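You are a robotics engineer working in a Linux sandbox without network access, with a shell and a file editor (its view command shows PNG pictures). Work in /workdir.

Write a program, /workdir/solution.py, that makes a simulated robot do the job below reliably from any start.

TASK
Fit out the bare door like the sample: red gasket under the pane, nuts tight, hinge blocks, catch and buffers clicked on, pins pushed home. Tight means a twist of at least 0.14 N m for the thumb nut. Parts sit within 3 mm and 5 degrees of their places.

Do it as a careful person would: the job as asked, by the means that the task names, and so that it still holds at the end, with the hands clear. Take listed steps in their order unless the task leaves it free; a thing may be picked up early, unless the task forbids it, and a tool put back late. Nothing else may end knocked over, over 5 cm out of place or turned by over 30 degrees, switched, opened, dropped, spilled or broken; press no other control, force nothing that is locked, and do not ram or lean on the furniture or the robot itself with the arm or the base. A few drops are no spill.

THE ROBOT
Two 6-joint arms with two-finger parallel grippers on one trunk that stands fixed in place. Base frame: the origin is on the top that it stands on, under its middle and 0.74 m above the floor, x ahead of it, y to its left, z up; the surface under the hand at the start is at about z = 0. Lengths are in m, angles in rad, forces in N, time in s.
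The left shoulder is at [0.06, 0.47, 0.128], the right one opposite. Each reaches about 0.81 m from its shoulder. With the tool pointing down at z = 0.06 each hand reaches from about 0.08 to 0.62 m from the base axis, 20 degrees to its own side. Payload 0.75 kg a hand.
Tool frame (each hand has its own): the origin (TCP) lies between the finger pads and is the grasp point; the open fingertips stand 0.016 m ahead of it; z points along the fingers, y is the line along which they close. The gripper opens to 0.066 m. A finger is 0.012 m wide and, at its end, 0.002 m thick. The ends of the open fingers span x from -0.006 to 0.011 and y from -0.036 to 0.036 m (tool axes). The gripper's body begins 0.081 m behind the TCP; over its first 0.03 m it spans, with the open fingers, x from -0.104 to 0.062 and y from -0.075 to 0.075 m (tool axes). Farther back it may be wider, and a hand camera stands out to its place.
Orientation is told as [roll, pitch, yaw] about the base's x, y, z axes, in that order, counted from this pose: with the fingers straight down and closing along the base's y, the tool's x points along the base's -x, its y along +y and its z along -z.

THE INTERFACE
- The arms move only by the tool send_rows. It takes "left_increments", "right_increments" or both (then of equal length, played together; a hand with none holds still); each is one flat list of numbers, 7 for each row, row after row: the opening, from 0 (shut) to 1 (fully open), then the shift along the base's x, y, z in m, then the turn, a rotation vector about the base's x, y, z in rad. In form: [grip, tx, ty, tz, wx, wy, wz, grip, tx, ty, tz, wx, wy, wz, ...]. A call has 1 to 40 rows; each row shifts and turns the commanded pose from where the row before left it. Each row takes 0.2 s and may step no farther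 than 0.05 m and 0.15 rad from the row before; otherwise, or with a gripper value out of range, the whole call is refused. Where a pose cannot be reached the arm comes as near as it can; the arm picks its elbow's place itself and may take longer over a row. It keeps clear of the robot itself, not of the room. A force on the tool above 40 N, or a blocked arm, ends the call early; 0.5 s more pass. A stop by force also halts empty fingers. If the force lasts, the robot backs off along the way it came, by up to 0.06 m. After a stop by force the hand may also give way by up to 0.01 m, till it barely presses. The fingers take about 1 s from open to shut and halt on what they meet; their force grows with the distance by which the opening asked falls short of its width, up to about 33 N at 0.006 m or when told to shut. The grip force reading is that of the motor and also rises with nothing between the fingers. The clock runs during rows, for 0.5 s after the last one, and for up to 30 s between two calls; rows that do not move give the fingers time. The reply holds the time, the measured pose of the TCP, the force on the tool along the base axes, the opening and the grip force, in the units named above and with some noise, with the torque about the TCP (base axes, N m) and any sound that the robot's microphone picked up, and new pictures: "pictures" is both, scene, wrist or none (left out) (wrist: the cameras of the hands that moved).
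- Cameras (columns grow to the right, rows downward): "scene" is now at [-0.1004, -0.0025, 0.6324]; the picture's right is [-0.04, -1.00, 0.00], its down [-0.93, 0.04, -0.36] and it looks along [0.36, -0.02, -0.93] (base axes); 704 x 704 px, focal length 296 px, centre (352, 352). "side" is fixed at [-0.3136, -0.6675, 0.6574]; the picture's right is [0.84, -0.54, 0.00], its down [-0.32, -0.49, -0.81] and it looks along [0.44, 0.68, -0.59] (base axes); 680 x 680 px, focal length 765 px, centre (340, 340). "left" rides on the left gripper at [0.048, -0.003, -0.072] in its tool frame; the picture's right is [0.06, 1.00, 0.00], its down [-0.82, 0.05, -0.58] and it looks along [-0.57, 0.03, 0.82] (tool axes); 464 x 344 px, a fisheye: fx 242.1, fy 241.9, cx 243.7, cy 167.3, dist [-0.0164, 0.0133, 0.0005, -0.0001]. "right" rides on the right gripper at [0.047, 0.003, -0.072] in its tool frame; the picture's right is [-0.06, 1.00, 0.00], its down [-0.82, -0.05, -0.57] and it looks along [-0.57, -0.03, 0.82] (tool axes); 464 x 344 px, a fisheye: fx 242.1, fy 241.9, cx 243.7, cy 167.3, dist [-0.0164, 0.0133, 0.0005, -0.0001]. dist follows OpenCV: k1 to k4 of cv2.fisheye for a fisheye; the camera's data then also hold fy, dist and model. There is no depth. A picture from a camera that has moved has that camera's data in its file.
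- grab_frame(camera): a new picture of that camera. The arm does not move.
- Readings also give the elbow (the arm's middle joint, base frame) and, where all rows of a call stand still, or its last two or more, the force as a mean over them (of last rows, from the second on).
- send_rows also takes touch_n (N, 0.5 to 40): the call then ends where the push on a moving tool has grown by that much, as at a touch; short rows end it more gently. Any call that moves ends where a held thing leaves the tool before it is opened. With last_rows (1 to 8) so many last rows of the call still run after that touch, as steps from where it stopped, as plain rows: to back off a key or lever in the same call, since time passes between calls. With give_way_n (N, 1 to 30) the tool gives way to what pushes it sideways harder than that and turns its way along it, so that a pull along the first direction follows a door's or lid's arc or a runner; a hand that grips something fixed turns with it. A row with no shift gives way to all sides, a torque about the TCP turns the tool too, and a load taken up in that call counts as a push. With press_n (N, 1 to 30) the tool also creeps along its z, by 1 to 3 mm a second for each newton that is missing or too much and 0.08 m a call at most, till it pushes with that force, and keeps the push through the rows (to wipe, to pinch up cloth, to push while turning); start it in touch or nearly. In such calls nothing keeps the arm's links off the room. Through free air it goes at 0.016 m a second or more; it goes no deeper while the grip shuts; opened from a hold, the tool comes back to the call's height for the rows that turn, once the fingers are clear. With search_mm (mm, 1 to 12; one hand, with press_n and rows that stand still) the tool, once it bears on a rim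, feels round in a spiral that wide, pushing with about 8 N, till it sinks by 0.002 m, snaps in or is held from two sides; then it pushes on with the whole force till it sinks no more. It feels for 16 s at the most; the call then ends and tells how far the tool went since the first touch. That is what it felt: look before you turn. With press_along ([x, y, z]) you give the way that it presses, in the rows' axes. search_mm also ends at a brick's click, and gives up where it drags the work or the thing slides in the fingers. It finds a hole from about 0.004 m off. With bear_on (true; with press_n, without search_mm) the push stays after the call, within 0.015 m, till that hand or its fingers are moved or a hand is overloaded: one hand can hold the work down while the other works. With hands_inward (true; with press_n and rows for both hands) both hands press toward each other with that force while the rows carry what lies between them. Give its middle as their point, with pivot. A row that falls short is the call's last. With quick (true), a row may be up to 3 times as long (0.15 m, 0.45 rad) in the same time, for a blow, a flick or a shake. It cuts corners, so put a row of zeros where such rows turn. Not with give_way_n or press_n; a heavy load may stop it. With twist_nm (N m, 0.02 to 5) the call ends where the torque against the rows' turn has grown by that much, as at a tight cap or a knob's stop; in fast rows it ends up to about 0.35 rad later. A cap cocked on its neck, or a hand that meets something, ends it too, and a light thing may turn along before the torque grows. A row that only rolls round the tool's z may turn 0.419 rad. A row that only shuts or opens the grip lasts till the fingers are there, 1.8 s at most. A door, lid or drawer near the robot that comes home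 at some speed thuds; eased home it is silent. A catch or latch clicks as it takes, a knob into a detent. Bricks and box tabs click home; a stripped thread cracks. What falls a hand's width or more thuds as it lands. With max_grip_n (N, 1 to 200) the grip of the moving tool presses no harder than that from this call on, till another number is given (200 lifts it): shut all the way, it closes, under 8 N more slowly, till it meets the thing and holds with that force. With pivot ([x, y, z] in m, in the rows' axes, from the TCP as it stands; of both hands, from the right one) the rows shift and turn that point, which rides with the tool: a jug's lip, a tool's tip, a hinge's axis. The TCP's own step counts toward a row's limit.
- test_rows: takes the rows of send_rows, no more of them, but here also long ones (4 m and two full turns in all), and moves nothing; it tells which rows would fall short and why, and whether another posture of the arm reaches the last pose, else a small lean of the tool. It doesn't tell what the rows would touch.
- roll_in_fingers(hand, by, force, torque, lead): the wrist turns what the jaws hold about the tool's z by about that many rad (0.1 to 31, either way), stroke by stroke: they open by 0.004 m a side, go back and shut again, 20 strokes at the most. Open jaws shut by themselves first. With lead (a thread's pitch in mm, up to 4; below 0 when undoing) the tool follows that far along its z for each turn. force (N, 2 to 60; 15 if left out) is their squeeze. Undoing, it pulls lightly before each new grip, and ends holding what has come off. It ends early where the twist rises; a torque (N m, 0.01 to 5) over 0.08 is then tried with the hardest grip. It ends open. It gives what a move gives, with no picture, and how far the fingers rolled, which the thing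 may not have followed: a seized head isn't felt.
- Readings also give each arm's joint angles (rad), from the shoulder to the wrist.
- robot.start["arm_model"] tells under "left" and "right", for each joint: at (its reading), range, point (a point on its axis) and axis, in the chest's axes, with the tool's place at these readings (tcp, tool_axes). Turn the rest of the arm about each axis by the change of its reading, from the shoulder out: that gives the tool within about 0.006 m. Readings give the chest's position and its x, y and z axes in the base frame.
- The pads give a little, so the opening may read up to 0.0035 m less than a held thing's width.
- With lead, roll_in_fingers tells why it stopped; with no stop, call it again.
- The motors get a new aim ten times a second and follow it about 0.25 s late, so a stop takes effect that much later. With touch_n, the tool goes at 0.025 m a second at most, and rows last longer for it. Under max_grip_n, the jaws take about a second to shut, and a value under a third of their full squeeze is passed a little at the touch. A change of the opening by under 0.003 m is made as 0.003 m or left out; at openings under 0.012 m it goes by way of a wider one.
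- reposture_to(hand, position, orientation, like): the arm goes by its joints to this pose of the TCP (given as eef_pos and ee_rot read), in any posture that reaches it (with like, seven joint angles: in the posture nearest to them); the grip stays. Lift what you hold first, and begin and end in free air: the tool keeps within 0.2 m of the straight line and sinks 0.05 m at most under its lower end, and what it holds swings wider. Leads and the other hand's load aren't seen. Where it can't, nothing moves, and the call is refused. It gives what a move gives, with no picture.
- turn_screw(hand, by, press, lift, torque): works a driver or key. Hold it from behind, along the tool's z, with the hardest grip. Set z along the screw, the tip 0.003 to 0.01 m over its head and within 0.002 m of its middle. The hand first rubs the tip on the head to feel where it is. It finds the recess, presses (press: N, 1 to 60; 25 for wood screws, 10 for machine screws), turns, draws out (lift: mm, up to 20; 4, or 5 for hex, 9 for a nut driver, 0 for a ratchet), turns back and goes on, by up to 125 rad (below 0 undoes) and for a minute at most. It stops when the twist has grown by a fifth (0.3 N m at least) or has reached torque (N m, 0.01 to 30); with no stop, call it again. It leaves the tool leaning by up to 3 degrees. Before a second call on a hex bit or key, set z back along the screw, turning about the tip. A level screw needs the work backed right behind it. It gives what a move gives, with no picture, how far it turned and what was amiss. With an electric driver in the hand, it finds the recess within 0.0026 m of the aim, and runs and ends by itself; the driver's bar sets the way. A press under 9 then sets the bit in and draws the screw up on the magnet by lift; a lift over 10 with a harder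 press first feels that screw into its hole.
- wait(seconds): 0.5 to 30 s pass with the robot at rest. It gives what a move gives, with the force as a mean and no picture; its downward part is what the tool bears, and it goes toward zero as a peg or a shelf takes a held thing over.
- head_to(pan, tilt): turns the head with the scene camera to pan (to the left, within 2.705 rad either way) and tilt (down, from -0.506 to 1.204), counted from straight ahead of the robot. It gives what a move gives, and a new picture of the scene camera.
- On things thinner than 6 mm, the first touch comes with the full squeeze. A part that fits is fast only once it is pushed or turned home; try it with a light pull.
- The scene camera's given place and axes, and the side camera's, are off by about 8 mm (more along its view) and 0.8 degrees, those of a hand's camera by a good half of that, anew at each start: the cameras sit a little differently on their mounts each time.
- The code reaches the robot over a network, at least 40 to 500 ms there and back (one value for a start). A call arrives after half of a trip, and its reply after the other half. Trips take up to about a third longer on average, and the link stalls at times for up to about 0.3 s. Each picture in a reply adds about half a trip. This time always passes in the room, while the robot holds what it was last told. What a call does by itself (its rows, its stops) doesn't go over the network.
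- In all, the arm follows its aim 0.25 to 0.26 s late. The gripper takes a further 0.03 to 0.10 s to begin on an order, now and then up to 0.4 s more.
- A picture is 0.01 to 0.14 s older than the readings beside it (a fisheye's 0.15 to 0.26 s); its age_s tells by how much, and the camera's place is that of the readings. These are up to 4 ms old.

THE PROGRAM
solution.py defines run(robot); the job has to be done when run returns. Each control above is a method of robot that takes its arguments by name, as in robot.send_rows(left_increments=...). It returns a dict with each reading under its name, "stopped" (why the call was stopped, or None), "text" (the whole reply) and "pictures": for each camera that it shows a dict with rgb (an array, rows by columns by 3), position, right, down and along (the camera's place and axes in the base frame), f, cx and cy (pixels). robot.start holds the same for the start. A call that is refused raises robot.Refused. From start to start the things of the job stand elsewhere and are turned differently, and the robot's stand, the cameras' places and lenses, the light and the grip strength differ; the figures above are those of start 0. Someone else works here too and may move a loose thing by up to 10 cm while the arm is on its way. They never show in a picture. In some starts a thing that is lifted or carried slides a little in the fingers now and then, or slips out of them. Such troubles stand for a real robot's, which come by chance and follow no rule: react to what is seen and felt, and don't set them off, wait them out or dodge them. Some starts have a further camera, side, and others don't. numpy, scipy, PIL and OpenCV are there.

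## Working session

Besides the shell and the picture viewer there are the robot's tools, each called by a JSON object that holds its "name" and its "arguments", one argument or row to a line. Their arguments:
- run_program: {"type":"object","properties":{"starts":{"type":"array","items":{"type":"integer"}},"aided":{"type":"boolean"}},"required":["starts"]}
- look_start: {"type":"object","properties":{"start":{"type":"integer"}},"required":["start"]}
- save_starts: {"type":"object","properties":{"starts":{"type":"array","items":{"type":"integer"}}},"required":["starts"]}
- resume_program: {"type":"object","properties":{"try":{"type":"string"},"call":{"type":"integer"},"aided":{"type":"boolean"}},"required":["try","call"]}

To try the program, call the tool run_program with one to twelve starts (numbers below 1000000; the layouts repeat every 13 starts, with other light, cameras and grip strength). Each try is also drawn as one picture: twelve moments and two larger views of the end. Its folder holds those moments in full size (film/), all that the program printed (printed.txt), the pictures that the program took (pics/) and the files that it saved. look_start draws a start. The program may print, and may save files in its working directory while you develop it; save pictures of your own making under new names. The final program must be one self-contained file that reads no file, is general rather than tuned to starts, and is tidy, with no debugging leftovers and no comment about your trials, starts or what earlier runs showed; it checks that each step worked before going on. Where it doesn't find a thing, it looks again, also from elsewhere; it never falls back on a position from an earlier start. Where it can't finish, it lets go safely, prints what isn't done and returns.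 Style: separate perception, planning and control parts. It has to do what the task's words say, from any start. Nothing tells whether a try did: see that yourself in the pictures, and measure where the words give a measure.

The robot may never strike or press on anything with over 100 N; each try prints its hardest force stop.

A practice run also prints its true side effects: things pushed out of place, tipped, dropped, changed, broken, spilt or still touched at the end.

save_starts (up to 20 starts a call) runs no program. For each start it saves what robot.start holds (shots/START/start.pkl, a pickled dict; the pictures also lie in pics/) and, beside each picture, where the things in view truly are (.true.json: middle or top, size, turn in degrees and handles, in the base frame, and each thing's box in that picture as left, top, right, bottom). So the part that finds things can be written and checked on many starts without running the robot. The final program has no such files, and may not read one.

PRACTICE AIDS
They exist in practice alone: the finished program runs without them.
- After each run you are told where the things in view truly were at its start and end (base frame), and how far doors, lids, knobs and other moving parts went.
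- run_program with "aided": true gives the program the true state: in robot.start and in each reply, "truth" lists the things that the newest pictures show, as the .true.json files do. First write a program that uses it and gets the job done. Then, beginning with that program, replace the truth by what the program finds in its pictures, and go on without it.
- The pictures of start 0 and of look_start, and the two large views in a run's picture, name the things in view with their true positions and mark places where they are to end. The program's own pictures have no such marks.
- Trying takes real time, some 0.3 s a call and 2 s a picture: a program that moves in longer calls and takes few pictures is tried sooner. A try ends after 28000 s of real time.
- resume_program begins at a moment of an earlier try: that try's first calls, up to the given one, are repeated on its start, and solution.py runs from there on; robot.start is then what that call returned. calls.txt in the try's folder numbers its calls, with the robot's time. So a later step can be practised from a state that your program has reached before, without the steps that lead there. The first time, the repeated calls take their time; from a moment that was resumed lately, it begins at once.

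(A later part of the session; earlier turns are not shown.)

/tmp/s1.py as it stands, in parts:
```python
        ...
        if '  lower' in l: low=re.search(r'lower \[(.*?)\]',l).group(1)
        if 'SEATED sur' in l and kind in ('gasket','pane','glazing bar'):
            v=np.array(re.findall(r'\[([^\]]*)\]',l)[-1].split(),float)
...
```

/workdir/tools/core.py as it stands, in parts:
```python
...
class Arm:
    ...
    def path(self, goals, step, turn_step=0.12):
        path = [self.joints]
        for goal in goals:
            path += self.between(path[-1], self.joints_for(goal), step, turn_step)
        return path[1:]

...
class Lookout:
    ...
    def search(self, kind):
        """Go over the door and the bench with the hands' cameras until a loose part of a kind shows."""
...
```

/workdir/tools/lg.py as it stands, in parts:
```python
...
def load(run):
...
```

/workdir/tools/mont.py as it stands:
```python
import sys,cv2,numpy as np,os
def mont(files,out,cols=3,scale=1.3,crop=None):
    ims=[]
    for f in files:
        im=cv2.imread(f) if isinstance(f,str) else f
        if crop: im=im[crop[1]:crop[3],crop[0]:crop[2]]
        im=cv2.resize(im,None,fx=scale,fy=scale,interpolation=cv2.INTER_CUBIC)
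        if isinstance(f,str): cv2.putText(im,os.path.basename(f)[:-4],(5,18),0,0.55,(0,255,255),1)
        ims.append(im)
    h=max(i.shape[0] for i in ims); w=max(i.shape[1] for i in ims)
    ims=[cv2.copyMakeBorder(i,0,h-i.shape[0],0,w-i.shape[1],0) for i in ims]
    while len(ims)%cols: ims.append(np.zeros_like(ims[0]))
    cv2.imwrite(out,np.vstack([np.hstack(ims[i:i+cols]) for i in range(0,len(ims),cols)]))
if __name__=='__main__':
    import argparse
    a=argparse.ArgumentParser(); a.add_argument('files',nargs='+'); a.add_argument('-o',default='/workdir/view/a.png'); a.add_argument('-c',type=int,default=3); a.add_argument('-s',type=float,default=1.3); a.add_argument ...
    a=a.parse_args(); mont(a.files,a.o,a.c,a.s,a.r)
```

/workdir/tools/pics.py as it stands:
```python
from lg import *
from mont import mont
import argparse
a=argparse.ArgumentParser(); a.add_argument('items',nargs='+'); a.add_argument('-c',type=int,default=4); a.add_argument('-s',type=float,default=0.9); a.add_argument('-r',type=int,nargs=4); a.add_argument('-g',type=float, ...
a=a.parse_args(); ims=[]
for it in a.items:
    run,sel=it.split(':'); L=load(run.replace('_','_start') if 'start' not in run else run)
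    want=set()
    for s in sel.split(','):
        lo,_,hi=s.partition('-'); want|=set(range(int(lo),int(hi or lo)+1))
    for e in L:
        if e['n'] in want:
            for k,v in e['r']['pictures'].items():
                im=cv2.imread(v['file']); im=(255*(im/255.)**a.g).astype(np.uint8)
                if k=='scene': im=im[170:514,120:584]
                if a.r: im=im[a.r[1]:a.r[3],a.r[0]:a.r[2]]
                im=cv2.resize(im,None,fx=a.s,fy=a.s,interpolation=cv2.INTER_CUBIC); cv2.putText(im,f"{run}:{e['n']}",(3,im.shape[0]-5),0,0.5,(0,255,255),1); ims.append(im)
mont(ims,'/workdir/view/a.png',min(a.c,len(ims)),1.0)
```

```bash
cd /workdir && sed -n 79,88p runs/026_start101/notes.txt | cut -c1-200; awk '/TAKE left pane/{c++} c>=1' runs/026_start103/notes.txt | grep -v "dip\|grasp" | head -120 | cut -c1-200
```

```text
[95 205s]   door ok sur 2 share 0.99 24/24 51/52 47/47 [-0.2  0.4  0.3 -3.0  2.3  0.1]
[95 205s]   held | sur 7 share 0.87 [  0.0  -0.3   0.0   0.1   3.2 -10.6] | sur 6 share 0.87 [  0.1  -0.3   0.2   0.1   4.3 -10.6] w 50.7
[96 207s]   door ok sur 2 share 0.99 68/68 53/53 42/43 [ 0.0 -0.3 -0.1 -1.3  0.3  0.2]
[96 207s]   held | sur 1 share 0.86 [-0.1 -0.0  0.1  1.5 -1.4 -0.3] | sur 0 share 0.86 [ 0.0 -0.0  0.5  2.0 -0.7 -0.3] w 50.7
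[99 212s]     dip 5.7: 0.44 [-0.6 -1.6  1.5] F [-2.4  6.6  3.2]
[100 213s]     dip 5.7: 0.40 [-0.0 -2.3 -0.8] F [-1.8  6.0  5.5]
[100 213s]   enter [ 0.0  0.0] at [-2.1 -0.9  2.0] tilt [ 0.7  7.6  1.7] F [-1.8  6.0  5.5]
[101 215s]   lower [-2.0 -1.0  1.9] F [ 0.0 -5.7  8.1]
[103 220s]   door ok sur 1 share 1.00 69/69 68/68 58/58 [ 0.1 -0.1  0.1 -1.4  1.2  0.8]
[103 220s]   SEATED sur 4 share 0.90 49/66 27/30 66/66 30/30 [  2.1   0.2   2.0  -6.2 -38.4  -5.0]
[60 133s] TAKE left pane [ 336.2  355.5   16.0]
[62 137s]   tilt sur 0 share 1.00 62/62 64/64 30/30 | sur 0 share 1.00 62/62 64/64 30/30 [ 0.7 -0.1 -0.9 -0.3 -5.7 -2.0]
[62 137s]   locate pane wood sur 0 share 1.00 62/62 64/64 30/30 [-0.4  0.9  0.0  0.0  0.0 -2.4]
[64 140s]   tilt sur 0 share 1.00 62/62 64/64 30/30 | sur 0 share 1.00 62/62 64/64 30/30 [-0.3 -0.2 -0.4 -5.6 -2.1  2.0]
[64 140s]   locate pane wood sur 0 share 1.00 62/62 64/64 30/30 [ 0.2  0.0  0.0  0.0  0.0  1.9]
[68 146s]   pinch w 50.7
[68 146s]   gripped w 50.7 miss [ 2.5 -0.8  3.6 -2.3 -7.6 -2.6] F [-0.4  0.5  1.6]
[69 148s]   held | sur 3 share 0.89 [-1.1 -0.4  0.6 -4.4 -5.7 -0.1] | sur 1 share 0.89 [-1.6 -0.4  0.3 -4.6 -7.6  0.0] w 50.7
[70 148s] PLACE left pane at (0, 0) mm on the door
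[72 155s]   door ok sur 0 share 1.00 18/18 53/53 51/51 [-0.1  0.1  0.2  1.0  0.0  1.2]
[72 155s]   held | sur 0 share 0.84 [ 0.1  0.0 -0.1 -1.8  0.5 -1.7] | sur 0 share 0.84 [-0.1  0.0 -0.4 -1.6 -0.5 -1.6] w 50.7
[73 157s]   door ok sur 0 share 1.00 69/69 46/46 41/41 [-0.2  0.2  0.0  0.0 -1.1  0.0]
[73 157s]   held | sur 0 share 0.88 [ 0.0  0.0 -0.1 -2.3 -0.6  0.2] | sur 0 share 0.88 [-0.1  0.0 -0.3 -2.2 -1.7  0.1] w 50.7
[76 162s]   enter [ 0.0  0.0] at [ 0.3 -0.5  3.6] tilt [ 4.1  2.5 -3.3] F [-1.1  6.3 11.8]
[77 163s]   door ok sur 1 share 0.99 69/69 40/41 37/37 [-0.4 -0.2 -0.3  0.3 -1.0  1.0]
[77 163s]   held | sur 0 share 0.89 [ 0.0 -0.0 -0.0 -1.0 -0.6  0.2] | sur 0 share 0.89 [ 0.1 -0.0 -0.0 -1.0 -0.6  0.2] w 50.7
[80 167s]   enter [ 0.0  0.0] at [-0.3  0.1  3.5] tilt [-0.6  0.7 -2.2] F [-1.3  4.2 10.9]
[84 172s]   enter [ 0.0  0.0] at [-1.0 -0.1  3.4] tilt [ 1.2 -2.3 -2.2] F [-4.0  6.7  9.9]
[87 176s]   enter [ 1.1  0.0] at [-1.4 -1.5  5.0] tilt [-6.8 -1.4 -1.6] F [-1.5  4.4  8.4]
[90 180s]   enter [-1.0  0.5] at [-0.8  0.9  3.9] tilt [ -3.2 -11.3  -2.0] F [-5.0  9.8 14.8]
[93 184s]   enter [ 0.7 -0.8] at [-1.2 -2.1  5.0] tilt [-2.9  5.4 -3.7] F [-2.6  5.4 13.0]
[94 186s]   door ok sur 1 share 1.00 69/69 43/43 38/38 [-0.7  0.7 -0.2  1.6  0.8 -0.1]
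[94 186s]   held | sur 0 share 0.89 [ 0.0  0.0 -0.0  0.1 -1.7  0.4] | sur 0 share 0.89 [ 0.0  0.0 -0.0 -0.0 -1.9  0.3] w 50.7
[97 190s]   enter [-0.3  1.1] at [-1.2  1.5  4.6] tilt [ 8.4  3.7 -0.7] F [-1.7  4.4 16.5]
[100 194s]   enter [-0.2 -1.1] at [-0.9 -2.1  4.0] tilt [  9.0  24.5   0.2] F [-0.4  2.9 13.1]
[103 198s]   enter [ 0.6  0.9] at [ 0.5  1.6  4.9] tilt [ 6.5  8.5  1.3] F [-2.6  4.4 11.7]
[106 202s]   enter [ 2.0  0.0] at [ 0.6 -1.1  3.4] tilt [-4.2 17.5  1.8] F [-1.4  4.1 11.3]
[109 206s]   enter [-1.8  0.9] at [-2.5  0.1  3.4] tilt [15.4  8.0 -2.0] F [-1.9  6.9 11.5]
[110 208s]   door ok sur 0 share 1.00 69/69 41/41 37/37 [ 0.0 -0.6 -0.1 -0.8 -0.4  1.2]
[110 208s]   held | sur 3 share 0.87 [ 0.0  0.0  0.1  1.8 -9.0 -0.8] | sur 0 share 0.87 [  0.0   0.0   0.0   2.2 -10.2  -0.9] w 50.7
[113 212s]   enter [ 1.3 -1.5] at [ 1.2 -2.4  4.8] tilt [ 1.9 -2.9 -0.1] F [-2.9  4.9 16.0]
[116 216s]   enter [-0.5  1.9] at [-0.8  0.6  4.5] tilt [ 13.2 -29.0  -2.2] F [-1.7  6.3 13.9]
[119 220s]   enter [-0.4 -2.0] at [-1.7 -2.3  5.0] tilt [14.6 -8.2 -2.4] F [-1.0  3.4 10.5]
[122 224s]   enter [ 1.2  1.6] at [ 0.9  1.7  4.3] tilt [  2.1 -26.8  -3.0] F [-3.3  7.4 12.2]
[125 229s]   enter [-1.8 -1.0] at [-3.6 -0.2  3.1] tilt [ 22.4 -10.4  -0.7] F [-5.0  4.8 15.3]
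[125 229s] TROUBLE it does not go in
[126 231s]   held | sur 3 share 0.85 [-0.0 -0.0  0.1 -1.9 -8.6  0.5] | sur 0 share 0.85 [ -0.5  -0.0  -0.1  -1.9 -11.3   0.4] w 50.7
[127 231s] PLACE left pane at (0, 0) mm on the door
[129 234s]   door ok sur 2 share 1.00 17/17 56/56 48/48 [ 0.9  0.2  0.2  1.2  0.1 -1.8]
[129 234s]   held | sur 0 share 0.82 [-0.1 -0.0  0.1 -0.8 -1.8 -0.1] | sur 0 share 0.82 [-0.3 -0.0  0.1 -1.1 -2.3 -0.1] w 50.7
[130 236s]   door ok sur 3 share 1.00 69/69 46/46 41/41 [-0.5  0.3  0.2  0.9  1.7 -1.1]
[130 236s]   held | sur 0 share 0.86 [-0.0 -0.0  0.0  1.8  0.3  0.2] | sur 0 share 0.86 [ 0.1 -0.0  0.1  1.9  0.7  0.3] w 50.7
[134 241s]   enter [ 0.0  0.0] at [ 0.8 -0.3  3.7] tilt [-1.0 -4.8  3.3] F [-1.2  6.1 15.6]
[135 243s]   door ok sur 4 share 0.99 69/69 41/43 31/31 [-0.0 -0.0 -0.6 -0.1 -2.2  2.5]
[135 243s]   held | sur 0 share 0.87 [ 0.0  0.0  0.0  0.3 -0.9  0.2] | sur 0 share 0.88 [ 0.3  0.0  0.1  0.4 -0.2  0.2] w 50.7
[138 247s]   enter [ 0.0  0.0] at [-0.1  0.5  3.2] tilt [-0.6  5.3  0.4] F [-1.2  5.1 12.1]
[142 252s]   enter [ 0.0  0.0] at [-0.3 -0.5  3.0] tilt [-3.9 -2.7 -2.4] F [-3.8 10.9 11.7]
[145 256s]   enter [ 1.1  0.0] at [-1.4 -0.4  2.9] tilt [-6.0 -4.8 -2.3] F [-2.0  4.2  6.7]
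[148 260s]   enter [-1.0  0.5] at [-1.4 -0.5  2.8] tilt [-4.3 -9.0 -6.3] F [-2.4  7.7  8.6]
[151 264s]   enter [ 0.7 -0.8] at [-0.3 -2.0  5.0] tilt [-11.2  -4.0  -8.0] F [-2.5  7.0 11.1]
[152 266s]   door ok sur 0 share 0.99 69/69 37/39 41/41 [ 0.2 -0.1  0.1 -0.5 -0.9 -0.1]
[152 266s]   held | sur 1 share 0.87 [-0.0 -0.0 -0.0  0.0  4.4 -0.1] | sur 0 share 0.87 [ 0.3 -0.0  0.2  0.2  6.3  0.0] w 50.7
[155 270s]   enter [-0.3  1.1] at [-2.5  0.7  3.6] tilt [-3.9  5.0  0.7] F [-1.8  5.3  5.0]
[158 274s]   enter [-0.2 -1.1] at [-1.7 -1.7  4.3] tilt [-14.7  19.0   0.2] F [-3.0  6.3 11.9]
[161 278s]   enter [ 0.6  0.9] at [-0.2  0.5  3.2] tilt [-18.2   7.2  -2.9] F [-2.1  6.7 11.3]
[164 283s]   enter [ 2.0  0.0] at [ 1.4 -0.7  3.5] tilt [-22.0  15.3  -1.8] F [-0.3  4.2 12.2]
[167 287s]   enter [-1.8  0.9] at [-2.0  0.6  3.1] tilt [-8.4  4.9 -4.3] F [-2.1 11.4 15.2]
[168 288s]   door ok sur 1 share 1.00 69/69 38/38 40/40 [-0.3  0.0 -0.0  1.9 -1.5 -1.1]
[168 288s]   held | sur 5 share 0.89 [-0.1  0.0  0.0 -0.4 11.0  0.2] | sur 0 share 0.88 [ 0.2  0.0  0.4 -0.7 14.2  0.2] w 50.7
[171 292s]   enter [ 1.3 -1.5] at [-0.2 -2.4  4.8] tilt [ 5.2  1.2 -1.3] F [-3.0  5.7 10.0]
[174 296s]   enter [-0.5  1.9] at [-1.2  0.9  4.4] tilt [  7.5 -21.8   0.6] F [-2.7  5.7 10.7]
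[177 300s]   enter [-0.4 -2.0] at [-1.1 -2.6  4.9] tilt [ 7.8 -3.1 -1.4] F [-1.5  3.1 13.6]
[180 305s]   enter [ 1.2  1.6] at [ 0.8  1.6  4.4] tilt [ -3.9 -24.8  -0.2] F [-2.9  7.9 14.9]
[183 309s]   enter [-1.8 -1.0] at [-2.7 -1.9  5.0] tilt [ 13.5 -11.4   3.4] F [-1.4  4.6 12.5]
[183 309s] TROUBLE it does not go in
[184 311s]   held | sur 12 share 0.81 [  0.1  -0.0   0.2  -1.6 -17.3   0.1] | sur 0 share 0.81 [ -0.0  -0.0   0.1  -1.3 -19.6  -0.0] w 50.7
[191 323s] TAKE left pane [ 337.3  357.6   16.0]
[193 325s]   tilt sur 0 share 1.00 63/63 65/65 30/30 | sur 0 share 1.00 63/63 65/65 30/30 [ 0.0  0.0 -1.0 -4.4 -3.3  1.4]
[193 325s]   locate pane wood sur 0 share 1.00 63/63 65/65 30/30 [-0.3  0.4 -0.0  0.0  0.0  1.3]
[195 328s]   tilt sur 0 share 1.00 62/62 64/64 30/30 | sur 0 share 1.00 62/62 64/64 30/30 [-0.2 -0.0 -0.2 -4.7 -3.8  0.5]
[195 328s]   locate pane wood sur 0 share 1.00 62/62 63/63 30/30 [-0.1  0.1  0.0  0.0  0.0  0.4]
[198 332s]   pinch w 50.7
[198 332s]   gripped w 50.7 miss [ 0.5 -1.2  0.3 -3.7 -3.6 -7.9] F [ 1.4 -1.1  3.5]
[199 334s]   held | sur 1 share 0.92 [-1.0 -0.3  0.3  0.3 -4.6 -5.0] | sur 0 share 0.91 [-1.6 -0.3 -0.1  0.3 -7.4 -4.9] w 50.7
[200 334s] PLACE left pane at (0, 0) mm on the door
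[202 341s]   door ok sur 1 share 1.00 20/20 54/54 48/48 [ 0.3 -0.1  0.4  0.7  1.4 -1.2]
[202 341s]   held | sur 1 share 0.87 [ 0.1  0.0 -0.1 -2.6  1.5 -2.0] | sur 0 share 0.87 [-0.2  0.0 -0.5 -3.0  0.0 -1.9] w 50.7
[203 343s]   door ok sur 0 share 1.01 69/69 49/48 41/41 [-0.1  0.2  0.1 -0.2 -0.9  0.1]
[203 343s]   held | sur 0 share 0.87 [ 0.1  0.0 -0.1 -0.8 -0.6  0.4] | sur 0 share 0.87 [-0.2  0.0 -0.5 -0.9 -2.3  0.5] w 50.7
[205 346s]   enter [ 0.0  0.0] at [ 0.6  0.4  1.0] tilt [-0.0  0.8  0.4] F [-0.5  0.9  1.6]
[206 347s]   lower [-0.0  0.4  0.1] F [-2.3  5.7  2.9]
[208 352s]   door ok sur 0 share 1.00 69/69 66/66 60/60 [ 0.3  0.0  0.2  0.5  1.0 -0.9]
[208 352s]   SEATED sur 0 share 0.88 65/65 63/63 11/30 [-0.6 -0.2 -0.6 -5.1 -0.9 -3.2]
[208 352s] TAKE left glazing bar [ 127.3  269.1    0.0]
[210 356s]   tilt sur 2 share 1.00 148/148 28/28 148/148 28/28 | sur 0 share 1.00 148/148 28/28 148/148 28/28 [-0.1  0.6 -1.6 60.5 42.5 -0.7]
[210 356s]   locate glazing bar mat sur 1 share 1.00 148/148 28/28 148/148 28/28 [-0.1  0.2  0.0  0.0  0.0  1.0]
[212 359s]   tilt sur 4 share 0.86 129/148 0/15 148/148 13/28 | sur 1 share 0.86 126/147 0/11 148/148 14/28 [ -1.9   0.7  -1.1 104.3  17.8  -2.7]
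[212 359s]   locate glazing bar mat sur 4 share 0.82 129/148 0/28 148/148 13/28 [ 0.0 -1.5  0.0  0.0  0.0 -1.2]
[215 364s]   pinch w 18.8
[215 364s]   gripped w 18.8 miss [  0.1  -2.0   0.2 -11.6  -2.7  -8.6] F [ 0.2  0.9  1.6]
[216 366s]   held | sur 1 share 0.85 [ 0.4 -0.2 -0.5  0.1  7.2 -6.3] | sur 0 share 0.86 [ 0.6 -0.2 -0.4  0.0  8.4 -6.3] w 18.8
[217 366s] PLACE left glazing bar at (0, 31) mm on the door
[219 371s]   door ok sur 0 share 0.99 35/36 42/42 56/56 [-0.3 -0.1  0.0 -1.1 -0.3  1.2]
[219 371s]   held | sur 0 share 0.92 [-0.0  0.0  0.1 -1.2 -1.1  1.9] | sur 0 share 0.92 [-0.4  0.0 -0.1 -1.6 -3.4  1.9] w 18.8
[220 373s]   door ok sur 1 share 1.00 34/34 37/37 46/46 [ 0.0  0.3  0.2 -0.4 -0.3 -1.0]
[220 373s]   held | sur 3 share 0.93 [-0.0  0.0  0.1 -0.2 -8.9  0.5] | sur 0 share 0.92 [ -0.0   0.0   0.3  -0.4 -12.1   0.6] w 18.8
[223 378s]   enter [ 0.0  0.0] at [ 0.2 -0.0 10.5] tilt [-5.5 -1.0  2.5] F [-0.2 -0.3  1.5]
[224 379s]   lower [-0.2 -0.6  3.8] F [ 0.7 -1.1  1.7]
[225 380s]   lower [-0.7 -0.6 -1.5] F [ 0.3  0.3  1.3]
[227 384s]   door ok sur 0 share 0.99 41/41 54/55 58/58 [ 0.3  0.0 -0.0  0.7  0.2 -1.6]
[227 384s]   SEATED sur 2 share 1.00 148/148 28/28 148/148 27/28 [ -0.4   0.6  -2.1 -21.4 -13.5  -1.7]
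[227 384s] TAKE left glazing bar [  58.5  182.3    0.0]
[229 388s]   tilt sur 0 share 1.00 147/147 13/12 148/148 28/28 | sur 0 share 1.00 147/147 13/12 148/148 28/28 [ 0.3  0.8 -0.1 81.7  6.7 -9.1]
[229 388s]   locate glazing bar mat sur 0 share 1.00 147/147 13/12 148/148 28/28 [-0.2  0.3  0.0  0.0  0.0 -8.8]
[231 391s]   tilt sur 1 share 1.00 148/148 28/28 148/148 28/28 | sur 0 share 1.00 148/148 28/28 148/148 28/28 [ 0.4  0.3  0.4 27.6  5.4 -1.8]
[231 391s]   locate glazing bar mat sur 1 share 1.00 148/148 28/28 148/148 28/28 [-0.2  0.2  0.0  0.0  0.0 -1.8]
[234 395s]   pinch w 18.8
[234 395s]   gripped w 18.8 miss [-0.1 -0.8  1.0 -0.9 -1.3  3.0] F [ 0.6 -0.3  2.5]
[235 397s]   held | sur 1 share 0.90 [-0.0 -0.2 -0.3  2.9  7.9 -3.1] | sur 0 share 0.88 [-0.6 -0.2 -0.7  2.9  5.7 -3.1] w 18.8
[236 397s] PLACE left glazing bar at (0, -31) mm on the door
[238 402s]   door ok sur 0 share 0.99 35/35 63/63 38/39 [-0.1 -0.2 -0.1 -0.1  0.3  1.7]
[238 402s]   held | sur 1 share 0.94 [-0.1 -0.1  0.1 -1.5  0.3  1.4] | sur 0 share 0.93 [-1.2 -0.1 -0.6 -2.0 -3.8  1.4] w 18.8
[239 404s]   door ok sur 0 share 1.00 34/34 53/53 34/34 [-0.1  0.1 -0.0 -0.6 -0.0 -0.1]
[239 404s]   held | sur 2 share 0.94 [-0.1 -0.0  0.2 -0.5 -6.3  0.5] | sur 0 share 0.94 [ -0.6  -0.0   0.0  -0.6 -10.3   0.6] w 18.8
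[241 406s]   enter [ 0.0  0.0] at [  1.3   0.1  15.5] tilt [-4.3 -1.1 -3.9] F [-2.6  1.8  0.6]
[242 408s]   lower [ 0.2 -0.4  8.9] F [-1.2 -0.2  2.1]
[243 409s]   lower [ 0.1  0.1  2.4] F [ 0.5  1.3  2.4]
[244 410s]   lower [-0.2  0.2 -0.6] F [-1.6  1.5  8.6]
[246 414s]   door ok sur 0 share 0.99 42/42 64/64 45/46 [-0.0 -0.2 -0.1  0.9  0.1  0.0]
[246 414s]   SEATED sur 1 share 0.99 147/147 145/145 26/28 [ -0.4  -0.2  -0.7 -21.4 -15.3   0.8]
```

```bash
cd /workdir && sed -i "s/if 'SEATED sur' in l and kind in/if 'SEATED sur' in l and low and ent and kind in/" /tmp/s1.py && ./py /tmp/s1.py
```

```text
pane 80 median [-0.2 -0.1 -0.5 -1.1  2.4  0.5] mad [0.7 0.6 0.3 6.7 5.4 2.3]
 lower [ 0.  -0.1  0.6] [0.6 0.4 1.2]
 enters [ 0 69  9  0  0  0  0  0  0  0  0  0  0  2]
    016_start41 [  1.7   0.6   1.5   1.9 -41.2   0.4] [-2.  -0.2  2.6] 2 [-2.3 -0.1  2.6] False
    016_start41 [  2.4   0.6   1.5   0.9 -37.9   2.1] [-2.  -0.2  2.6] 2 [-2.3 -0.1  2.6] False
    016_start44 [  3.2   0.4   0.6  -0.1 -37.1   0.1] [-1.9 -0.6  4. ] 2 [ 1.4 -0.   2.5] True
    016_start44 [  2.7   1.2  -0.9 -11.3 -36.    0. ] [-1.9 -0.6  4. ] 2 [ 1.4 -0.   2.5] True
    017_start46 [ 0.4  0.5 -0.2  6.9 24.5  7.3] [ 0.5 -0.4  0.2] 1 [ 0.5 -0.3  0.2] False
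    018_start46 [ 0.4 -0.2 -0.2  6.8 26.8  8.3] [ 0.2  0.3 -0.5] 1 [ 1.   0.4 -0.5] False
    020_start48 [  0.7  -7.3  -1.    4.3 -12.9  96.7] [-0.9 -1.6 -0.9] 1 [-0.4 -1.5  0.1] True
    020_start48 [  6.1   0.6   0.4   0.5 -35.2  92. ] [-0.9 -1.6 -0.9] 1 [-0.4 -1.5  0.1] True
    026_start101 [  2.1   0.2   2.   -6.2 -38.4  -5. ] [-2.  -1.   1.9] 1 [-2.1 -0.9  2. ] False
glazing bar 135 median [ 0.   0.  -1.  -0.7 -5.4 -0.4] mad [ 0.7  0.3  0.7 16.1 11.2  3.3]
 lower [-0.2  0.  -0.7] [0.3 0.4 0.6]
 enters [  0 128   5   1   1]
    016_start41 [ -0.5   0.1  -2.6  12.1 -24.7   7.4] [ 0.4  0.5 -0.6] 1 [-0.8  0.3 12. ] False
    016_start41 [ -0.4   0.3  -1.8 -38.  -13.7   0.8] [-0.5 -0.2 -1.7] 1 [-0.4  0.2 10.1] False
    016_start43 [-0.2 -0.  -1.6  2.5 -5.9 -3.6] [ 0.  -0.2 -0.6] 1 [ 0.6 -0.3 11.4] False
    016_start44 [ -0.8  -0.1  -2.4  17.  -13.6   0.9] [-0.3 -0.2 -2. ] 1 [-0.3 -0.2  8.3] False
    016_start44 [-1.1  0.1  0.7 10.  22.2  5.2] [-0.  -0.  -1.3] 1 [ 0.3 -0.1 11.3] False
    016_start46 [  0.3   0.7  -2.1   9.2 -16.8   0.7] [-0.6 -0.5 -0.3] 1 [ 0.3  0.4 13.1] False
    016_start47 [-0.8  0.3 -1.6 42.2 -8.1  2.1] [-0. -0. -1.] 1 [-0.1  0.4 10.9] False
    016_start47 [  0.2   0.2  -1.6 -14.8  -8.8  -3.6] [-0.1 -0.2 -0.7] 1 [ 1.   0.4 10.5] False
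    016_start48 [ 0.5  0.2 -1.6 13.  25.9 -0.4] [-0.4 -0.2 -0.6] 1 [-0.4  0.2 15.6] False
    016_start48 [  0.5   0.7  -2.9  35.1 -34.4   0.3] [-0.3 -0.5 -0.4] 1 [ 0.8  0.7 16. ] False
    016_start49 [  0.6   0.2  -1.9 -19.   -9.4   1.6] [ 0.1 -0.3 -0.5] 1 [ 0.9  0.3 12.1] False
    016_start50 [-0.7  0.  -1.6  4.1  7.2  2.3] [ 0.2  0.1 -1.8] 1 [-0.  -0.5 12.3] False
    016_start51 [  0.2   0.4  -0.9   0.  -23.1   4.1] [-0.2 -0.6 -0.8] 1 [ 0.5 -0.4 11.4] False
    016_start53 [ 0.6  0.3 -2.1  2.4 -9.1 -3.6] [-0.6 -0.4 -0.3] 2 [ 0.5  0.7 12. ] False
    017_start41 [ -0.6  -0.1  -3.1 -19.2 -43.9   0.9] [ 0.7  0.3 -1. ] 1 [-0.1 -0.  10.5] False
    017_start43 [ 0.1  0.4 -1.7  3.5  4.7  1.5] [-0.8 -0.  -1.1] 1 [ 1.   0.3 10.8] False
    017_start44 [ -1.5   0.2  -1.3  13.7 -17.1  -4.8] [ 0.2 -0.  -1.1] 1 [-0.7  0.1 13.3] False
    017_start46 [ -0.6   0.3  -1.6 -34.8  -9.5  -1.8] [-0.2 -0.1 -0.6] 1 [-0.1  0.1 11.1] False
    017_start46 [  0.8   0.   -1.7   6.4 -13.8   2.5] [-0.4  0.2 -0.7] 1 [-0.2 -0.2 12.7] False
    017_start47 [ -0.2  -0.6  -2.5   5.9 -10.9  -3.1] [-0.1  0.3 -1.2] 1 [-0.2 -0.2 15.3] False
    017_start47 [ -0.    0.7  -1.8  28.1 -11.2  -1.4] [-0.2 -0.5 -0.8] 1 [ 0.6  0.3 16.5] False
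    017_start48 [  0.4  -0.6  -0.7 -15.1  23.6  -8.1] [-0.7  0.2 -0.4] 1 [ 0.7  0.1 12.2] False
    017_start48 [  0.2  -0.6  -1.9   9.3 -26.9   1.8] [-0.6  0.9 -1. ] 1 [ 0.4  0.2 15.8] False
    017_start51 [  0.1  -0.4  -2.5  -6.1 -20.6  -4.9] [-0.1  0.1 -0.5] 1 [ 0.8  0.5 15.8] False
    018_start42 [-0.   0.  -1.7  6.  -6.5 -8.2] [-0.6 -0.1 -1.1] 1 [-0.  -0.6 15.4] False
    018_start44 [ -1.4  -0.1  -0.9 -14.2   3.5   1.9] [-0.   0.  -1.1] 1 [-0.1  0.1 14.7] False
    018_start47 [-0.   0.2 -2.3 -6.1 -7.2 -0.7] [-0.2 -0.4 -1.3] 1 [ 0.  -0.1 15.8] False
    018_start47 [ -0.1   0.1  -1.7 -19.1  -8.1  -5.2] [-0.  -0.1 -0.6] 1 [ 0.2 -0.1 12.3] False
    018_start48 [ 0.4 -0.2 -1.5 -3.3 23.9  3.1] [-0.6  0.5 -0.2] 1 [ 0.4  0.4 11.2] False
    018_start50 [ 2.  -0.  -1.  10.6  2.4  0.4] [-0.4 -0.6 -0.3] 1 [ 0.3  0.4 13.2] False
    020_start39 [  1.   -0.3   0.4  31.9 -20.1  -1.6] [-0.5 -0.  -0.3] 1 [ 0.1 -0.1 15.3] False
    020_start39 [  0.9   0.5  -3.1 -10.2 -13.8   7. ] [-0.2 -0.4 -1. ] 1 [ 0.3  0.6 13.9] True
    020_start39 [  0.9   1.   -3.6   1.6 -56.3  -0.6] [-0.2 -0.4 -1. ] 1 [ 0.3  0.6 13.9] True
    020_start40 [-0.4  0.5 -1.6 19.1 -0.1 -2.5] [ 0.4 -0.  -0.7] 1 [ 0.1  0.5 10.6] False
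    020_start40 [-0.2  0.5 -1.7 -6.7 -4.7  0.2] [-0.2 -0.3 -0.5] 1 [ 0.4  0.5 12.4] False
    020_start41 [ 0.6  0.4 -2.3 15.2 -0.7 -8.8] [-0.6  0.5 -1.4] 1 [-0.1  0.6 11.6] False
    020_start41 [-1.9 -4.5 -0.7 16.3 13.9  3.8] [-2.8 -3.5 14.7] 1 [-2.8 -2.6 15.4] True
    020_start41 [ -3.8  -3.9   0.6 -15.   -4.1   4.9] [-2.8 -3.5 14.7] 1 [-2.8 -2.6 15.4] True
    020_start43 [  0.1  -0.2  -0.5   1.9 -20.8  -0.7] [ 0.2 -0.4 -0.3] 1 [ 1.3  0.5 10.6] False
    020_start44 [  0.4  -0.5  -1.7 -32.  -14.4  -0.9] [-0.6  0.4 -1. ] 1 [ 0.2  0.4 15.7] False
    020_start46 [ 0.1  1.1  2.7  0.8 36.1  4. ] [-2.  -0.8 13.4] 1 [ 1.7 -0.  15.7] False
    020_start46 [ -0.1  -0.4  -2.4   7.  -20.2  -1. ] [ 0.2  0.5 -0.8] 1 [ 0.  -0.4 11.9] False
    020_start47 [ 0.6  0.1 -1.7 25.4 -5.1 -7.6] [-0.4 -0.1 -0.5] 1 [0.4 0.2 9.5] False
    020_start47 [ 0.7  1.  -2.6 12.7  0.5  1.7] [-0.4 -0.5 -1.6] 1 [-0.1  0.3 12.4] False
    021_start42 [ -0.9  -0.2  -1.1   2.3 -28.2   3.6] [ 0.  -0.2 -0.2] 1 [ 0.2  0.3 12.4] False
    021_start46 [  0.6  -0.3  -1.8 -15.9 -14.6   0.8] [-0.   0.4 -0.8] 1 [ 0.7 -0.3 10.1] False
    021_start53 [  0.5   0.1  -2.3 -54.1 -10.2  -3.2] [-0.3 -0.2 -0.7] 1 [ 0.6  0.6 11.6] False
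    021_start65 [  0.   -0.3  -0.2   5.6 -21.9   0.2] [-0.   0.1  0.1] 1 [-0.8 -0.9 16. ] False
    021_start70 [ -0.3   0.3  -1.7 -61.3  -7.9  -2.2] [-0.4 -0.7 -1.3] 1 [ 0.2 -0.1  8.5] False
    026_start101 [ -0.    0.2   1.8  -6.8 -34.5  -8.9] [-0.2 -0.9  0.6] 1 [ 0.4  0.5 10.6] False
    026_start101 [  0.7  -0.1   0.2  73.6 -24.2   0.4] [0.2 0.2 1. ] 1 [ 0.7 -0.2 11.9] False
    026_start102 [  0.6   0.   -3.8  20.2 -52.2  -3.8] [-0.2 -0.2 -0.6] 1 [-0.   0.3 11.8] False
    026_start103 [ -0.4   0.6  -2.1 -21.4 -13.5  -1.7] [-0.7 -0.6 -1.5] 1 [ 0.2 -0.  10.5] False
    026_start105 [ -0.3  -0.1  -2.3  17.1 -11.   -3.9] [-0.7  0.7  0.1] 4 [-1.2 -0.1 14.3] False
    026_start107 [ -0.6  -0.1  -1.   -2.1 -22.8  -1.5] [0.7 0.3 0. ] 1 [ 0.6  0.5 14.8] False
    026_start108 [  0.   -0.2  -1.8 -32.9 -21.1  -2.7] [ 0.2 -0.4 -0.3] 1 [ 0.7  0.  15.6] False
    026_start109 [  0.5   0.3  -2.   21.6 -16.1  -2. ] [-0.4 -0.3 -1.4] 1 [-0.1 -0.  16.3] False
    026_start110 [ 0.8  0.3 -0.3 26.1 27.9 -0.4] [ 0.3 -0.2 -0.1] 1 [-0.2 -0.4 14.2] False
gasket 46 median [-0.3  0.1 -0.4 -0.6  3.3  0.2] mad [0.3 0.3 0.3 9.8 3.  2.8]
 lower [-0.3 -0.1  1. ] [0.3 0.4 1.5]
 enters [ 0 46]
    026_start101 [  0.1   0.1   2.5  16.1 -61.9   0. ] [-0.7 -0.7  2.4] 1 [-1.  -0.6  4.6] True
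    026_start101 [  0.7   1.    2.3  -3.  -66.2   1.3] [-0.7 -0.7  2.4] 1 [-1.  -0.6  4.6] True
```

```bash
cd /workdir && cat > /tmp/s2.py <<'EOF'
import glob,re,sys,numpy as np
np.set_printoptions(precision=1,suppress=True,linewidth=200)
R={}
for f in sorted(glob.glob('/workdir/runs/0[12]*_start*/notes.txt')):
    run=f.split('/')[-2]
    if int(run[:3])<16: continue
    for l in open(f):
        m=re.search(r'TAKE \w+ (.*?) \[',l)
        if m: kind=m.group(1)
        if 'gripped' in l: R.setdefault(kind,[]).append((run,np.array(re.search(r'miss \[(.*?)\]',l).group(1).split(),float),l[:10]))
for k,rows in R.items():
    V=np.array([r[1] for r in rows]); print(k,len(V),'z pct',np.percentile(V[:,2],[0,5,25,50,75,95,100]),'x',np.percentile(V[:,0],[0,5,50,95,100]), [(r[0],r[2],r[1][2]) for r in rows if r[1][2]>2.4][:6])
EOF
./py /tmp/s2.py; ./py - <<'EOF'
import sys; sys.path.insert(0,'/workdir/tools')
from lg import *
L=load('026_start103')
for k in range(63,70): print(k,L[k].get('name'),L[k]['r']['left_eef_pos'],L[k]['r']['left_contact_force'],L[k]['r']['left_grip_width'])
EOF
```

```text
Traceback (most recent call last):
  File "/tmp/s2.py", line 10, in <module>
    if 'gripped' in l: R.setdefault(kind,[]).append((run,np.array(re.search(r'miss \[(.*?)\]',l).group(1).split(),float),l[:10]))
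                                                                  ^^^^^^^^^^^^^^^^^^^^^^^^^^^^^^^^^^^^
AttributeError: 'NoneType' object has no attribute 'group'
Traceback (most recent call last):
  File "<stdin>", line 4, in <module>
KeyError: 'left_eef_pos'
```

```bash
cd /workdir && grep -n "TAKE right hinge block" runs/026_start107/notes.txt | head -2; awk '/TAKE right hinge block/{c++} c>=1' runs/026_start107/notes.txt | head -40 | cut -c1-200; grep -n "TROUBLE" runs/026_start109/notes.txt | head -3 | cut -c1-200;  awk '/TAKE right thumb nut/{c++} c>=2' runs/026_start109/notes.txt | head -40 | cut -c1-220
```

```text
426:[565 1190s] TAKE right hinge block [ 100.5 -114.0    0.0]
440:[581 1217s] TAKE right hinge block [ 100.6 -112.8    0.0]
[565 1190s] TAKE right hinge block [ 100.5 -114.0    0.0]
[567 1196s]   locate hinge block mat sur 2 share 0.87 62/81 17/25 47/47 34/34 25/25 [-0.6 -0.1  0.0  0.0  0.0  0.1]
[568 1196s]   grasp turn 0 lean 0.0 at 0 0 crowd 0.00 1
[569 1199s]   locate hinge block mat sur 1 share 0.99 79/81 25/25 80/81 25/25 [ 0.1 -0.2  0.0  0.0  0.0 -4.9]
[572 1203s]   pinch w 17.3
[572 1203s]   gripped w 17.3 miss [ 0.4  1.5  1.9  8.2 -7.3  2.1] F [-0.9 -1.0  1.8]
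[573 1205s]   held | sur 1 share 0.98 [  0.0  -0.1  -0.0  -2.8  -2.8 -14.9] | sur 1 share 0.98 [  0.1  -0.1  -0.1  -2.8  -3.4 -14.9] w 17.3
[573 1205s] PLACE right hinge block at (14, 0) mm on the door
[573 1205s] TROUBLE the right hand cannot get there
[574 1207s]   held | sur 0 share 0.91 [-0.0 -0.0 -0.0 -1.3 -0.3 -0.5] | sur 0 share 0.91 [ 0.0 -0.0 -0.1 -1.6 -0.8 -0.7] w 17.3
[574 1207s] PLACE right hinge block at (14, 0) mm on the door
[574 1207s] TROUBLE the right hand cannot get there
[575 1209s]   held | sur 0 share 0.92 [ 0.0 -0.0  0.0 -1.4 -0.2 -0.5] | sur 0 share 0.92 [ 0.0 -0.0  0.0 -1.7 -0.5 -0.6] w 17.3
[579 1214s]     dip 3.7: 1.26 [ 0.7 -0.8 -0.8] F [ 0.0 -1.2  2.2]
[581 1217s] TAKE right hinge block [ 100.6 -112.8    0.0]
[583 1219s]   locate hinge block mat sur 1 share 0.87 54/81 25/25 47/47 34/34 25/25 [-0.1 -0.0  0.0  0.0  0.0  7.0]
[584 1219s]   grasp turn 0 lean 0.0 at 0 0 crowd 0.00 1
[585 1222s]   locate hinge block mat sur 1 share 0.86 52/81 25/25 81/81 25/25 [ 0.0  0.3  0.0  0.0  0.0 -5.0]
[588 1226s]   pinch w 17.3
[588 1226s]   gripped w 17.3 miss [-0.3  0.6  0.5  2.5 -4.6  5.4] F [-1.3 -0.7  3.9]
[589 1228s]   held | sur 0 share 0.98 [ 0.0 -0.0  0.0  1.4 -1.1 -6.4] | sur 0 share 0.98 [-0.0  0.0  0.1  1.4 -1.0 -5.5] w 17.3
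[589 1228s] PLACE right hinge block at (14, 0) mm on the door
[589 1228s] TROUBLE the right hand cannot get there
[590 1230s]   held | sur 0 share 0.97 [-0.0  0.0  0.0  0.6  0.2  1.0] | sur 0 share 0.98 [-0.0  0.0  0.1  0.7  0.7  1.0] w 17.3
[590 1230s] PLACE right hinge block at (14, 0) mm on the door
[590 1230s] TROUBLE the right hand cannot get there
[591 1232s]   held | sur 0 share 0.94 [-0.0  0.0  0.0 -0.7  0.1  0.0] | sur 0 share 0.93 [-0.1  0.0  0.1 -0.6  0.9 -0.2] w 17.3
[591 1232s] PLACE right hinge block at (14, 0) mm on the door
[591 1232s] TROUBLE the right hand cannot get there
[592 1234s]   held | sur 0 share 0.96 [ 0.0  0.0  0.0  0.6 -0.1  0.8] | sur 0 share 0.95 [-0.1  0.0  0.1  0.7 -0.5  0.4] w 17.3
[596 1239s]     dip 3.7: 1.29 [ 2.0 -0.8 -1.3] F [ 0.0  0.8  2.5]
[598 1242s] TAKE right hinge block [ 101.3 -113.7   -0.0]
[600 1244s]   locate hinge block mat sur 0 share 0.80 39/81 25/25 47/47 33/34 25/25 [-0.1 -0.2  0.0  0.0  0.0 44.2]
[601 1244s]   grasp turn 0 lean 0.0 at 0 0 crowd 0.00 1
[602 1246s]   locate hinge block mat sur 2 share 0.91 61/81 25/25 47/47 34/34 25/25 [ -0.2   0.2   0.0   0.0   0.0 -11.8]
[605 1251s]   pinch w 17.3
[605 1251s]   gripped w 17.3 miss [-0.6  1.4  2.1  4.8  1.9  4.9] F [ 0.2  0.6  2.9]
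[606 1253s]   held | sur 1 share 0.98 [ 0.1  0.0 -0.3  3.9  0.1 -1.2] | sur 1 share 0.98 [ 0.2  0.0 -0.6  3.8 -0.4 -1.2] w 17.3
[606 1253s] PLACE right hinge block at (14, 0) mm on the door
[606 1253s] TROUBLE the right hand cannot get there
175:[226 419s] TROUBLE the right hand was stopped: stopped in row 25 (right hand): the arm was blocked (arm near the robot's body); the commanded pose is now the measured one
180:[253 433s] TROUBLE the right hand was stopped: stopped in row 12 (right hand): the arm was blocked (arm near the robot's body); the commanded pose is now the measured one
185:[284 448s] TROUBLE the right hand was stopped: stopped in row 12 (right hand): the arm was blocked (arm near the robot's body); the commanded pose is now the measured one
[202 400s] TAKE right thumb nut [  28.0 -112.5    0.0]
[204 404s]   locate thumb nut mat sur 0 share 1.00 9/9 3/3 3/3 9/9 8/8 8/8 8/8 [-0.4  0.1  0.0  0.0  0.0 -0.0]
[205 404s]   grasp turn 0 lean 0.0 at 0 0 crowd 0.00 1
[206 407s]   locate thumb nut mat NONE [ 0.0  0.0  0.0  0.0  0.0  0.0]
[208 409s]   locate thumb nut mat sur 0 share 0.85 4/7 2/2 5/5 8/8 8/8 7/10 [ 0.1  1.3  0.0  0.0  0.0 -0.0]
[225 409s]   grasp turn 90 lean -0.6 at 0 0 crowd 0.00 1
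[226 419s]   > send_rows STOP:stopped in row 25 (right hand): the arm was blocked (arm near the robot's body); the commanded pose is now the measured one stopped in row 25 (right hand): the arm was blocked (arm near the 
[226 419s] TROUBLE the right hand was stopped: stopped in row 25 (right hand): the arm was blocked (arm near the robot's body); the commanded pose is now the measured one
[228 421s] TAKE right thumb nut [  28.0 -112.5    0.0]
[231 424s]   locate thumb nut mat sur 0 share 0.96 0/1 7/7 1/1 9/9 6/6 [-1.3  1.1  0.0  0.0  0.0  0.0]
[252 424s]   grasp turn 90 lean -0.6 at 0 0 crowd 0.00 1
[253 433s]   > send_rows STOP:stopped in row 12 (right hand): the arm was blocked (arm near the robot's body); the commanded pose is now the measured one stopped in row 12 (right hand): the arm was blocked (arm near the 
[253 433s] TROUBLE the right hand was stopped: stopped in row 12 (right hand): the arm was blocked (arm near the robot's body); the commanded pose is now the measured one
[255 435s] TAKE right thumb nut [  28.0 -112.5    0.0]
[258 438s]   locate thumb nut mat sur 0 share 1.00 7/7 1/1 9/9 6/6 [-1.1  0.9  0.0  0.0  0.0  0.0]
[283 438s]   grasp turn 90 lean -0.6 at 0 0 crowd 0.00 1
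[284 448s]   > send_rows STOP:stopped in row 12 (right hand): the arm was blocked (arm near the robot's body); the commanded pose is now the measured one stopped in row 12 (right hand): the arm was blocked (arm near the 
[284 448s] TROUBLE the right hand was stopped: stopped in row 12 (right hand): the arm was blocked (arm near the robot's body); the commanded pose is now the measured one
[286 450s] TAKE right thumb nut [  28.0 -112.5    0.0]
[289 453s]   locate thumb nut mat sur 0 share 0.96 5/5 6/6 9/9 7/8 [-0.7  0.8  0.0  0.0  0.0  0.0]
[312 453s]   grasp turn 90 lean -0.6 at 0 0 crowd 0.00 1
[313 462s]   > send_rows STOP:stopped in row 12 (right hand): the arm was blocked (arm near the robot's body); the commanded pose is now the measured one stopped in row 12 (right hand): the arm was blocked (arm near the 
[313 462s] TROUBLE the right hand was stopped: stopped in row 12 (right hand): the arm was blocked (arm near the robot's body); the commanded pose is now the measured one
[315 464s] TAKE right thumb nut [  28.0 -112.5    0.0]
[318 468s]   locate thumb nut mat sur 0 share 0.96 0/1 5/5 3/3 7/7 8/8 [-1.2  0.6  0.0  0.0  0.0  0.0]
[351 468s]   grasp turn 90 lean -0.6 at 0 0 crowd 0.00 1
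[352 479s]   > send_rows STOP:stopped in row 12 (right hand): the arm was blocked (arm near the robot's body); the commanded pose is now the measured one stopped in row 12 (right hand): the arm was blocked (arm near the 
[352 479s] TROUBLE the right hand was stopped: stopped in row 12 (right hand): the arm was blocked (arm near the robot's body); the commanded pose is now the measured one
[354 481s] TAKE right thumb nut [  28.0 -112.5    0.0]
[357 485s]   locate thumb nut mat sur 0 share 0.96 2/3 6/6 2/2 7/7 9/9 [-0.8  0.7  0.0  0.0  0.0  0.0]
[380 485s]   grasp turn 90 lean -0.6 at 0 0 crowd 0.00 1
[381 494s]   > send_rows STOP:stopped in row 12 (right hand): the arm was blocked (arm near the robot's body); the commanded pose is now the measured one stopped in row 12 (right hand): the arm was blocked (arm near the 
[381 494s] TROUBLE the right hand was stopped: stopped in row 12 (right hand): the arm was blocked (arm near the robot's body); the commanded pose is now the measured one
[383 496s] TAKE right thumb nut [  28.0 -112.5    0.0]
[386 499s]   locate thumb nut mat sur 0 share 1.00 1/1 7/7 1/1 9/9 8/8 [-1.1  1.1  0.0  0.0  0.0  0.0]
[409 499s]   grasp turn 90 lean -0.6 at 0 0 crowd 0.00 1
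[410 508s]   locate thumb nut mat sur 0 share 0.87 6/6 5/5 1/1 5/5 10/10 7/12 [-0.3 -0.6  0.0  0.0  0.0  0.0]
[413 513s]   pinch w 18.2
[413 513s]   gripped w 18.2 miss [ 1.2 -0.1 -0.3  0.6 -4.9  3.7] F [ 0.4 -0.4  5.1]
[414 514s]   > send_rows  right hand out of reach, approached as far as the arm can: row 1 (row 1: the arm would meet the robot's body; short by 0.028 m and 0.035 rad)
```

```bash
cd /workdir && cat tools/lg.py | head -60; cat tools/devtail.py | head -70; ./py tools/pics.py 026_109:204,206,208,227,410,414,416 -s 0.95 -c 3;  awk '/^\[413/{c++} c>=1' runs/026_start109/notes.txt | head -14 | cut -c1-260
```

```text
import sys,pickle,glob,os; sys.path.insert(0,'/workdir/tools')
from core import *
np.set_printoptions(precision=1,suppress=True,linewidth=220,floatmode='fixed',sign=' ')
def load(run):
    L=[]; f=open(f'/workdir/runs/{run}/log.pkl','rb')
    while True:
        try: L.append(pickle.load(f))
        except (EOFError,pickle.UnpicklingError): break
    files=sorted(glob.glob(f'/workdir/runs/{run}/pics/*.png'),key=lambda p:int(os.path.basename(p).split('_')[0]))
    by={}
    for p in files: by.setdefault(os.path.basename(p)[:-4].split('_')[1],[]).append(p)
    cnt={}
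    for e in L:
        for k,v in e['r']['pictures'].items():
            i=cnt.get(k,0); cnt[k]=i+1
            v['file']=by[k][i] if i<len(by.get(k,[])) else None
    return L
def pic(e,cam):
    v=dict(e['r']['pictures'][cam]); v['rgb']=cv2.imread(v['file'])[...,::-1]; return v
def start_of(L):
    r=dict(L[0]['r']); r['pictures']={k:pic(L[0],k) for k in r['pictures']}; return r
def joints_of(ch,r,h): return ch.solve(read_pose(r,h),np.array(r[h+'_joint angles'])[Chain.MOVING])
def calib_at(L,i,st=None):
    """calibration as it was before call i+1 (after learning from picture i)"""
    C=Calibration(st or start_of(L)); p=L[min(i+1,len(L)-1)]['pre']; C.state=p['state'].copy(); C.covariance=p['cov'].copy(); C.window_open=p['window']; return C
# ---------------------------------------------------------------- development only
import os, pickle, time, re, traceback
np.set_printoptions(precision=1, suppress=True, linewidth=200, floatmode='fixed', sign=' ')
START = int(re.search(r'start(\d+)', os.getcwd()).group(1)) if re.search(r'start(\d+)', os.getcwd()) else -1


class Spy:
    """Logs the calls."""
    def __init__(self, robot):
        self.inner, self.start, self.Refused = robot, robot.start, robot.Refused
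        self.count, self.rig, self.t, self.truth, self.tag = 0, None, robot.start.get('t', 0), robot.start.get('truth'), ''
        self.file = open('log.pkl', 'wb'); self.notes = open('notes.txt', 'w')
        self.dump(dict(n=0, name='start', r=self.strip(robot.start)))

    def strip(self, r):
        r = dict(r)
        r['pictures'] = {k: {a: b for a, b in v.items() if a != 'rgb'} for k, v in (r.get('pictures') or {}).items()}
        return r

    def dump(self, e):
        pickle.dump(e, self.file); self.file.flush()

    def note(self, *a):
        print('[%d %.0fs]' % (self.count, self.t), *a, file=self.notes, flush=True)

    def __getattr__(self, name):
        f = getattr(self.inner, name)
        def call(**kw):
            self.count += 1
            pre = None
            if self.rig:
                c = self.rig.calibration
                pre = dict(state=c.state.copy(), cov=c.covariance.astype(np.float64).copy(), window=c.window_open,
                           joints={s: a.joints.copy() for s, a in ((a.side, a) for a in self.rig.arms)},
                           slack={a.side: a.slack.copy() for a in self.rig.arms}, held={a.side: None if a.grasp is None else (a.grasp.kind.name, a.held.copy()) for a in self.rig.arms})
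            try:
                r = f(**kw)
            except self.Refused as e:
                self.note('REFUSED', name, str(e)[:300]); raise
            self.t = r.get('t', self.t)
            if r.get('truth'): self.truth = r['truth']
            self.dump(dict(n=self.count, name=name, kw=kw, r=self.strip(r), pre=pre, tag=self.tag))
            extra = [l for l in r.get('text', '').split('\n') if not re.match(r'(t:|left_|right_|left joints|right joints|chest|head pan|taken|every row|picture|stops so far)', l)]
            if r.get('stopped') or (extra and name != 'test_rows'):
                self.note('  >', name, 'STOP:' + str(r['stopped'])[:200] if r.get('stopped') else '', ' | '.join(extra)[:400])
            return r
        return call


SPY = None
def note(*a): SPY.note(*a)
def fs(f): return 'NONE' if not f else 'sur %.0f share %.2f %s' % (f.surprise, f.share, ' '.join('%d/%d' % x for x in zip(f.support, f.shown) if x[1] or x[0]))
[413 513s]   pinch w 18.2
[413 513s]   gripped w 18.2 miss [ 1.2 -0.1 -0.3  0.6 -4.9  3.7] F [ 0.4 -0.4  5.1]
[414 514s]   > send_rows  right hand out of reach, approached as far as the arm can: row 1 (row 1: the arm would meet the robot's body; short by 0.028 m and 0.035 rad)
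[414 514s] TROUBLE the right hand falls short
[416 515s]   > send_rows  right hand out of reach, approached as far as the arm can: row 1 (row 1: the arm would meet the robot's body; short by 0.013 m and 0.017 rad)
[416 515s] TROUBLE the right hand falls short
[418 516s]   > send_rows  right hand out of reach, approached as far as the arm can: row 1 (row 1: the arm would meet the robot's body; short by 0.01 m and 0.0 rad)
[418 516s] TROUBLE the right hand falls short
[420 517s]   > send_rows  right hand out of reach, approached as far as the arm can: row 1 (row 1: the arm would meet the robot's body; short by 0.01 m and 0.0 rad)
[420 517s] TROUBLE the right hand falls short
[422 518s]   > send_rows  right hand out of reach, approached as far as the arm can: row 1 (row 1: the arm would meet the robot's body; short by 0.01 m and 0.0 rad)
[422 518s] TROUBLE the right hand falls short
[424 520s]   > send_rows  right hand out of reach, approached as far as the arm can: row 1 (row 1: the arm would meet the robot's body; short by 0.01 m and 0.0 rad)
[424 520s] TROUBLE the right hand falls short
```

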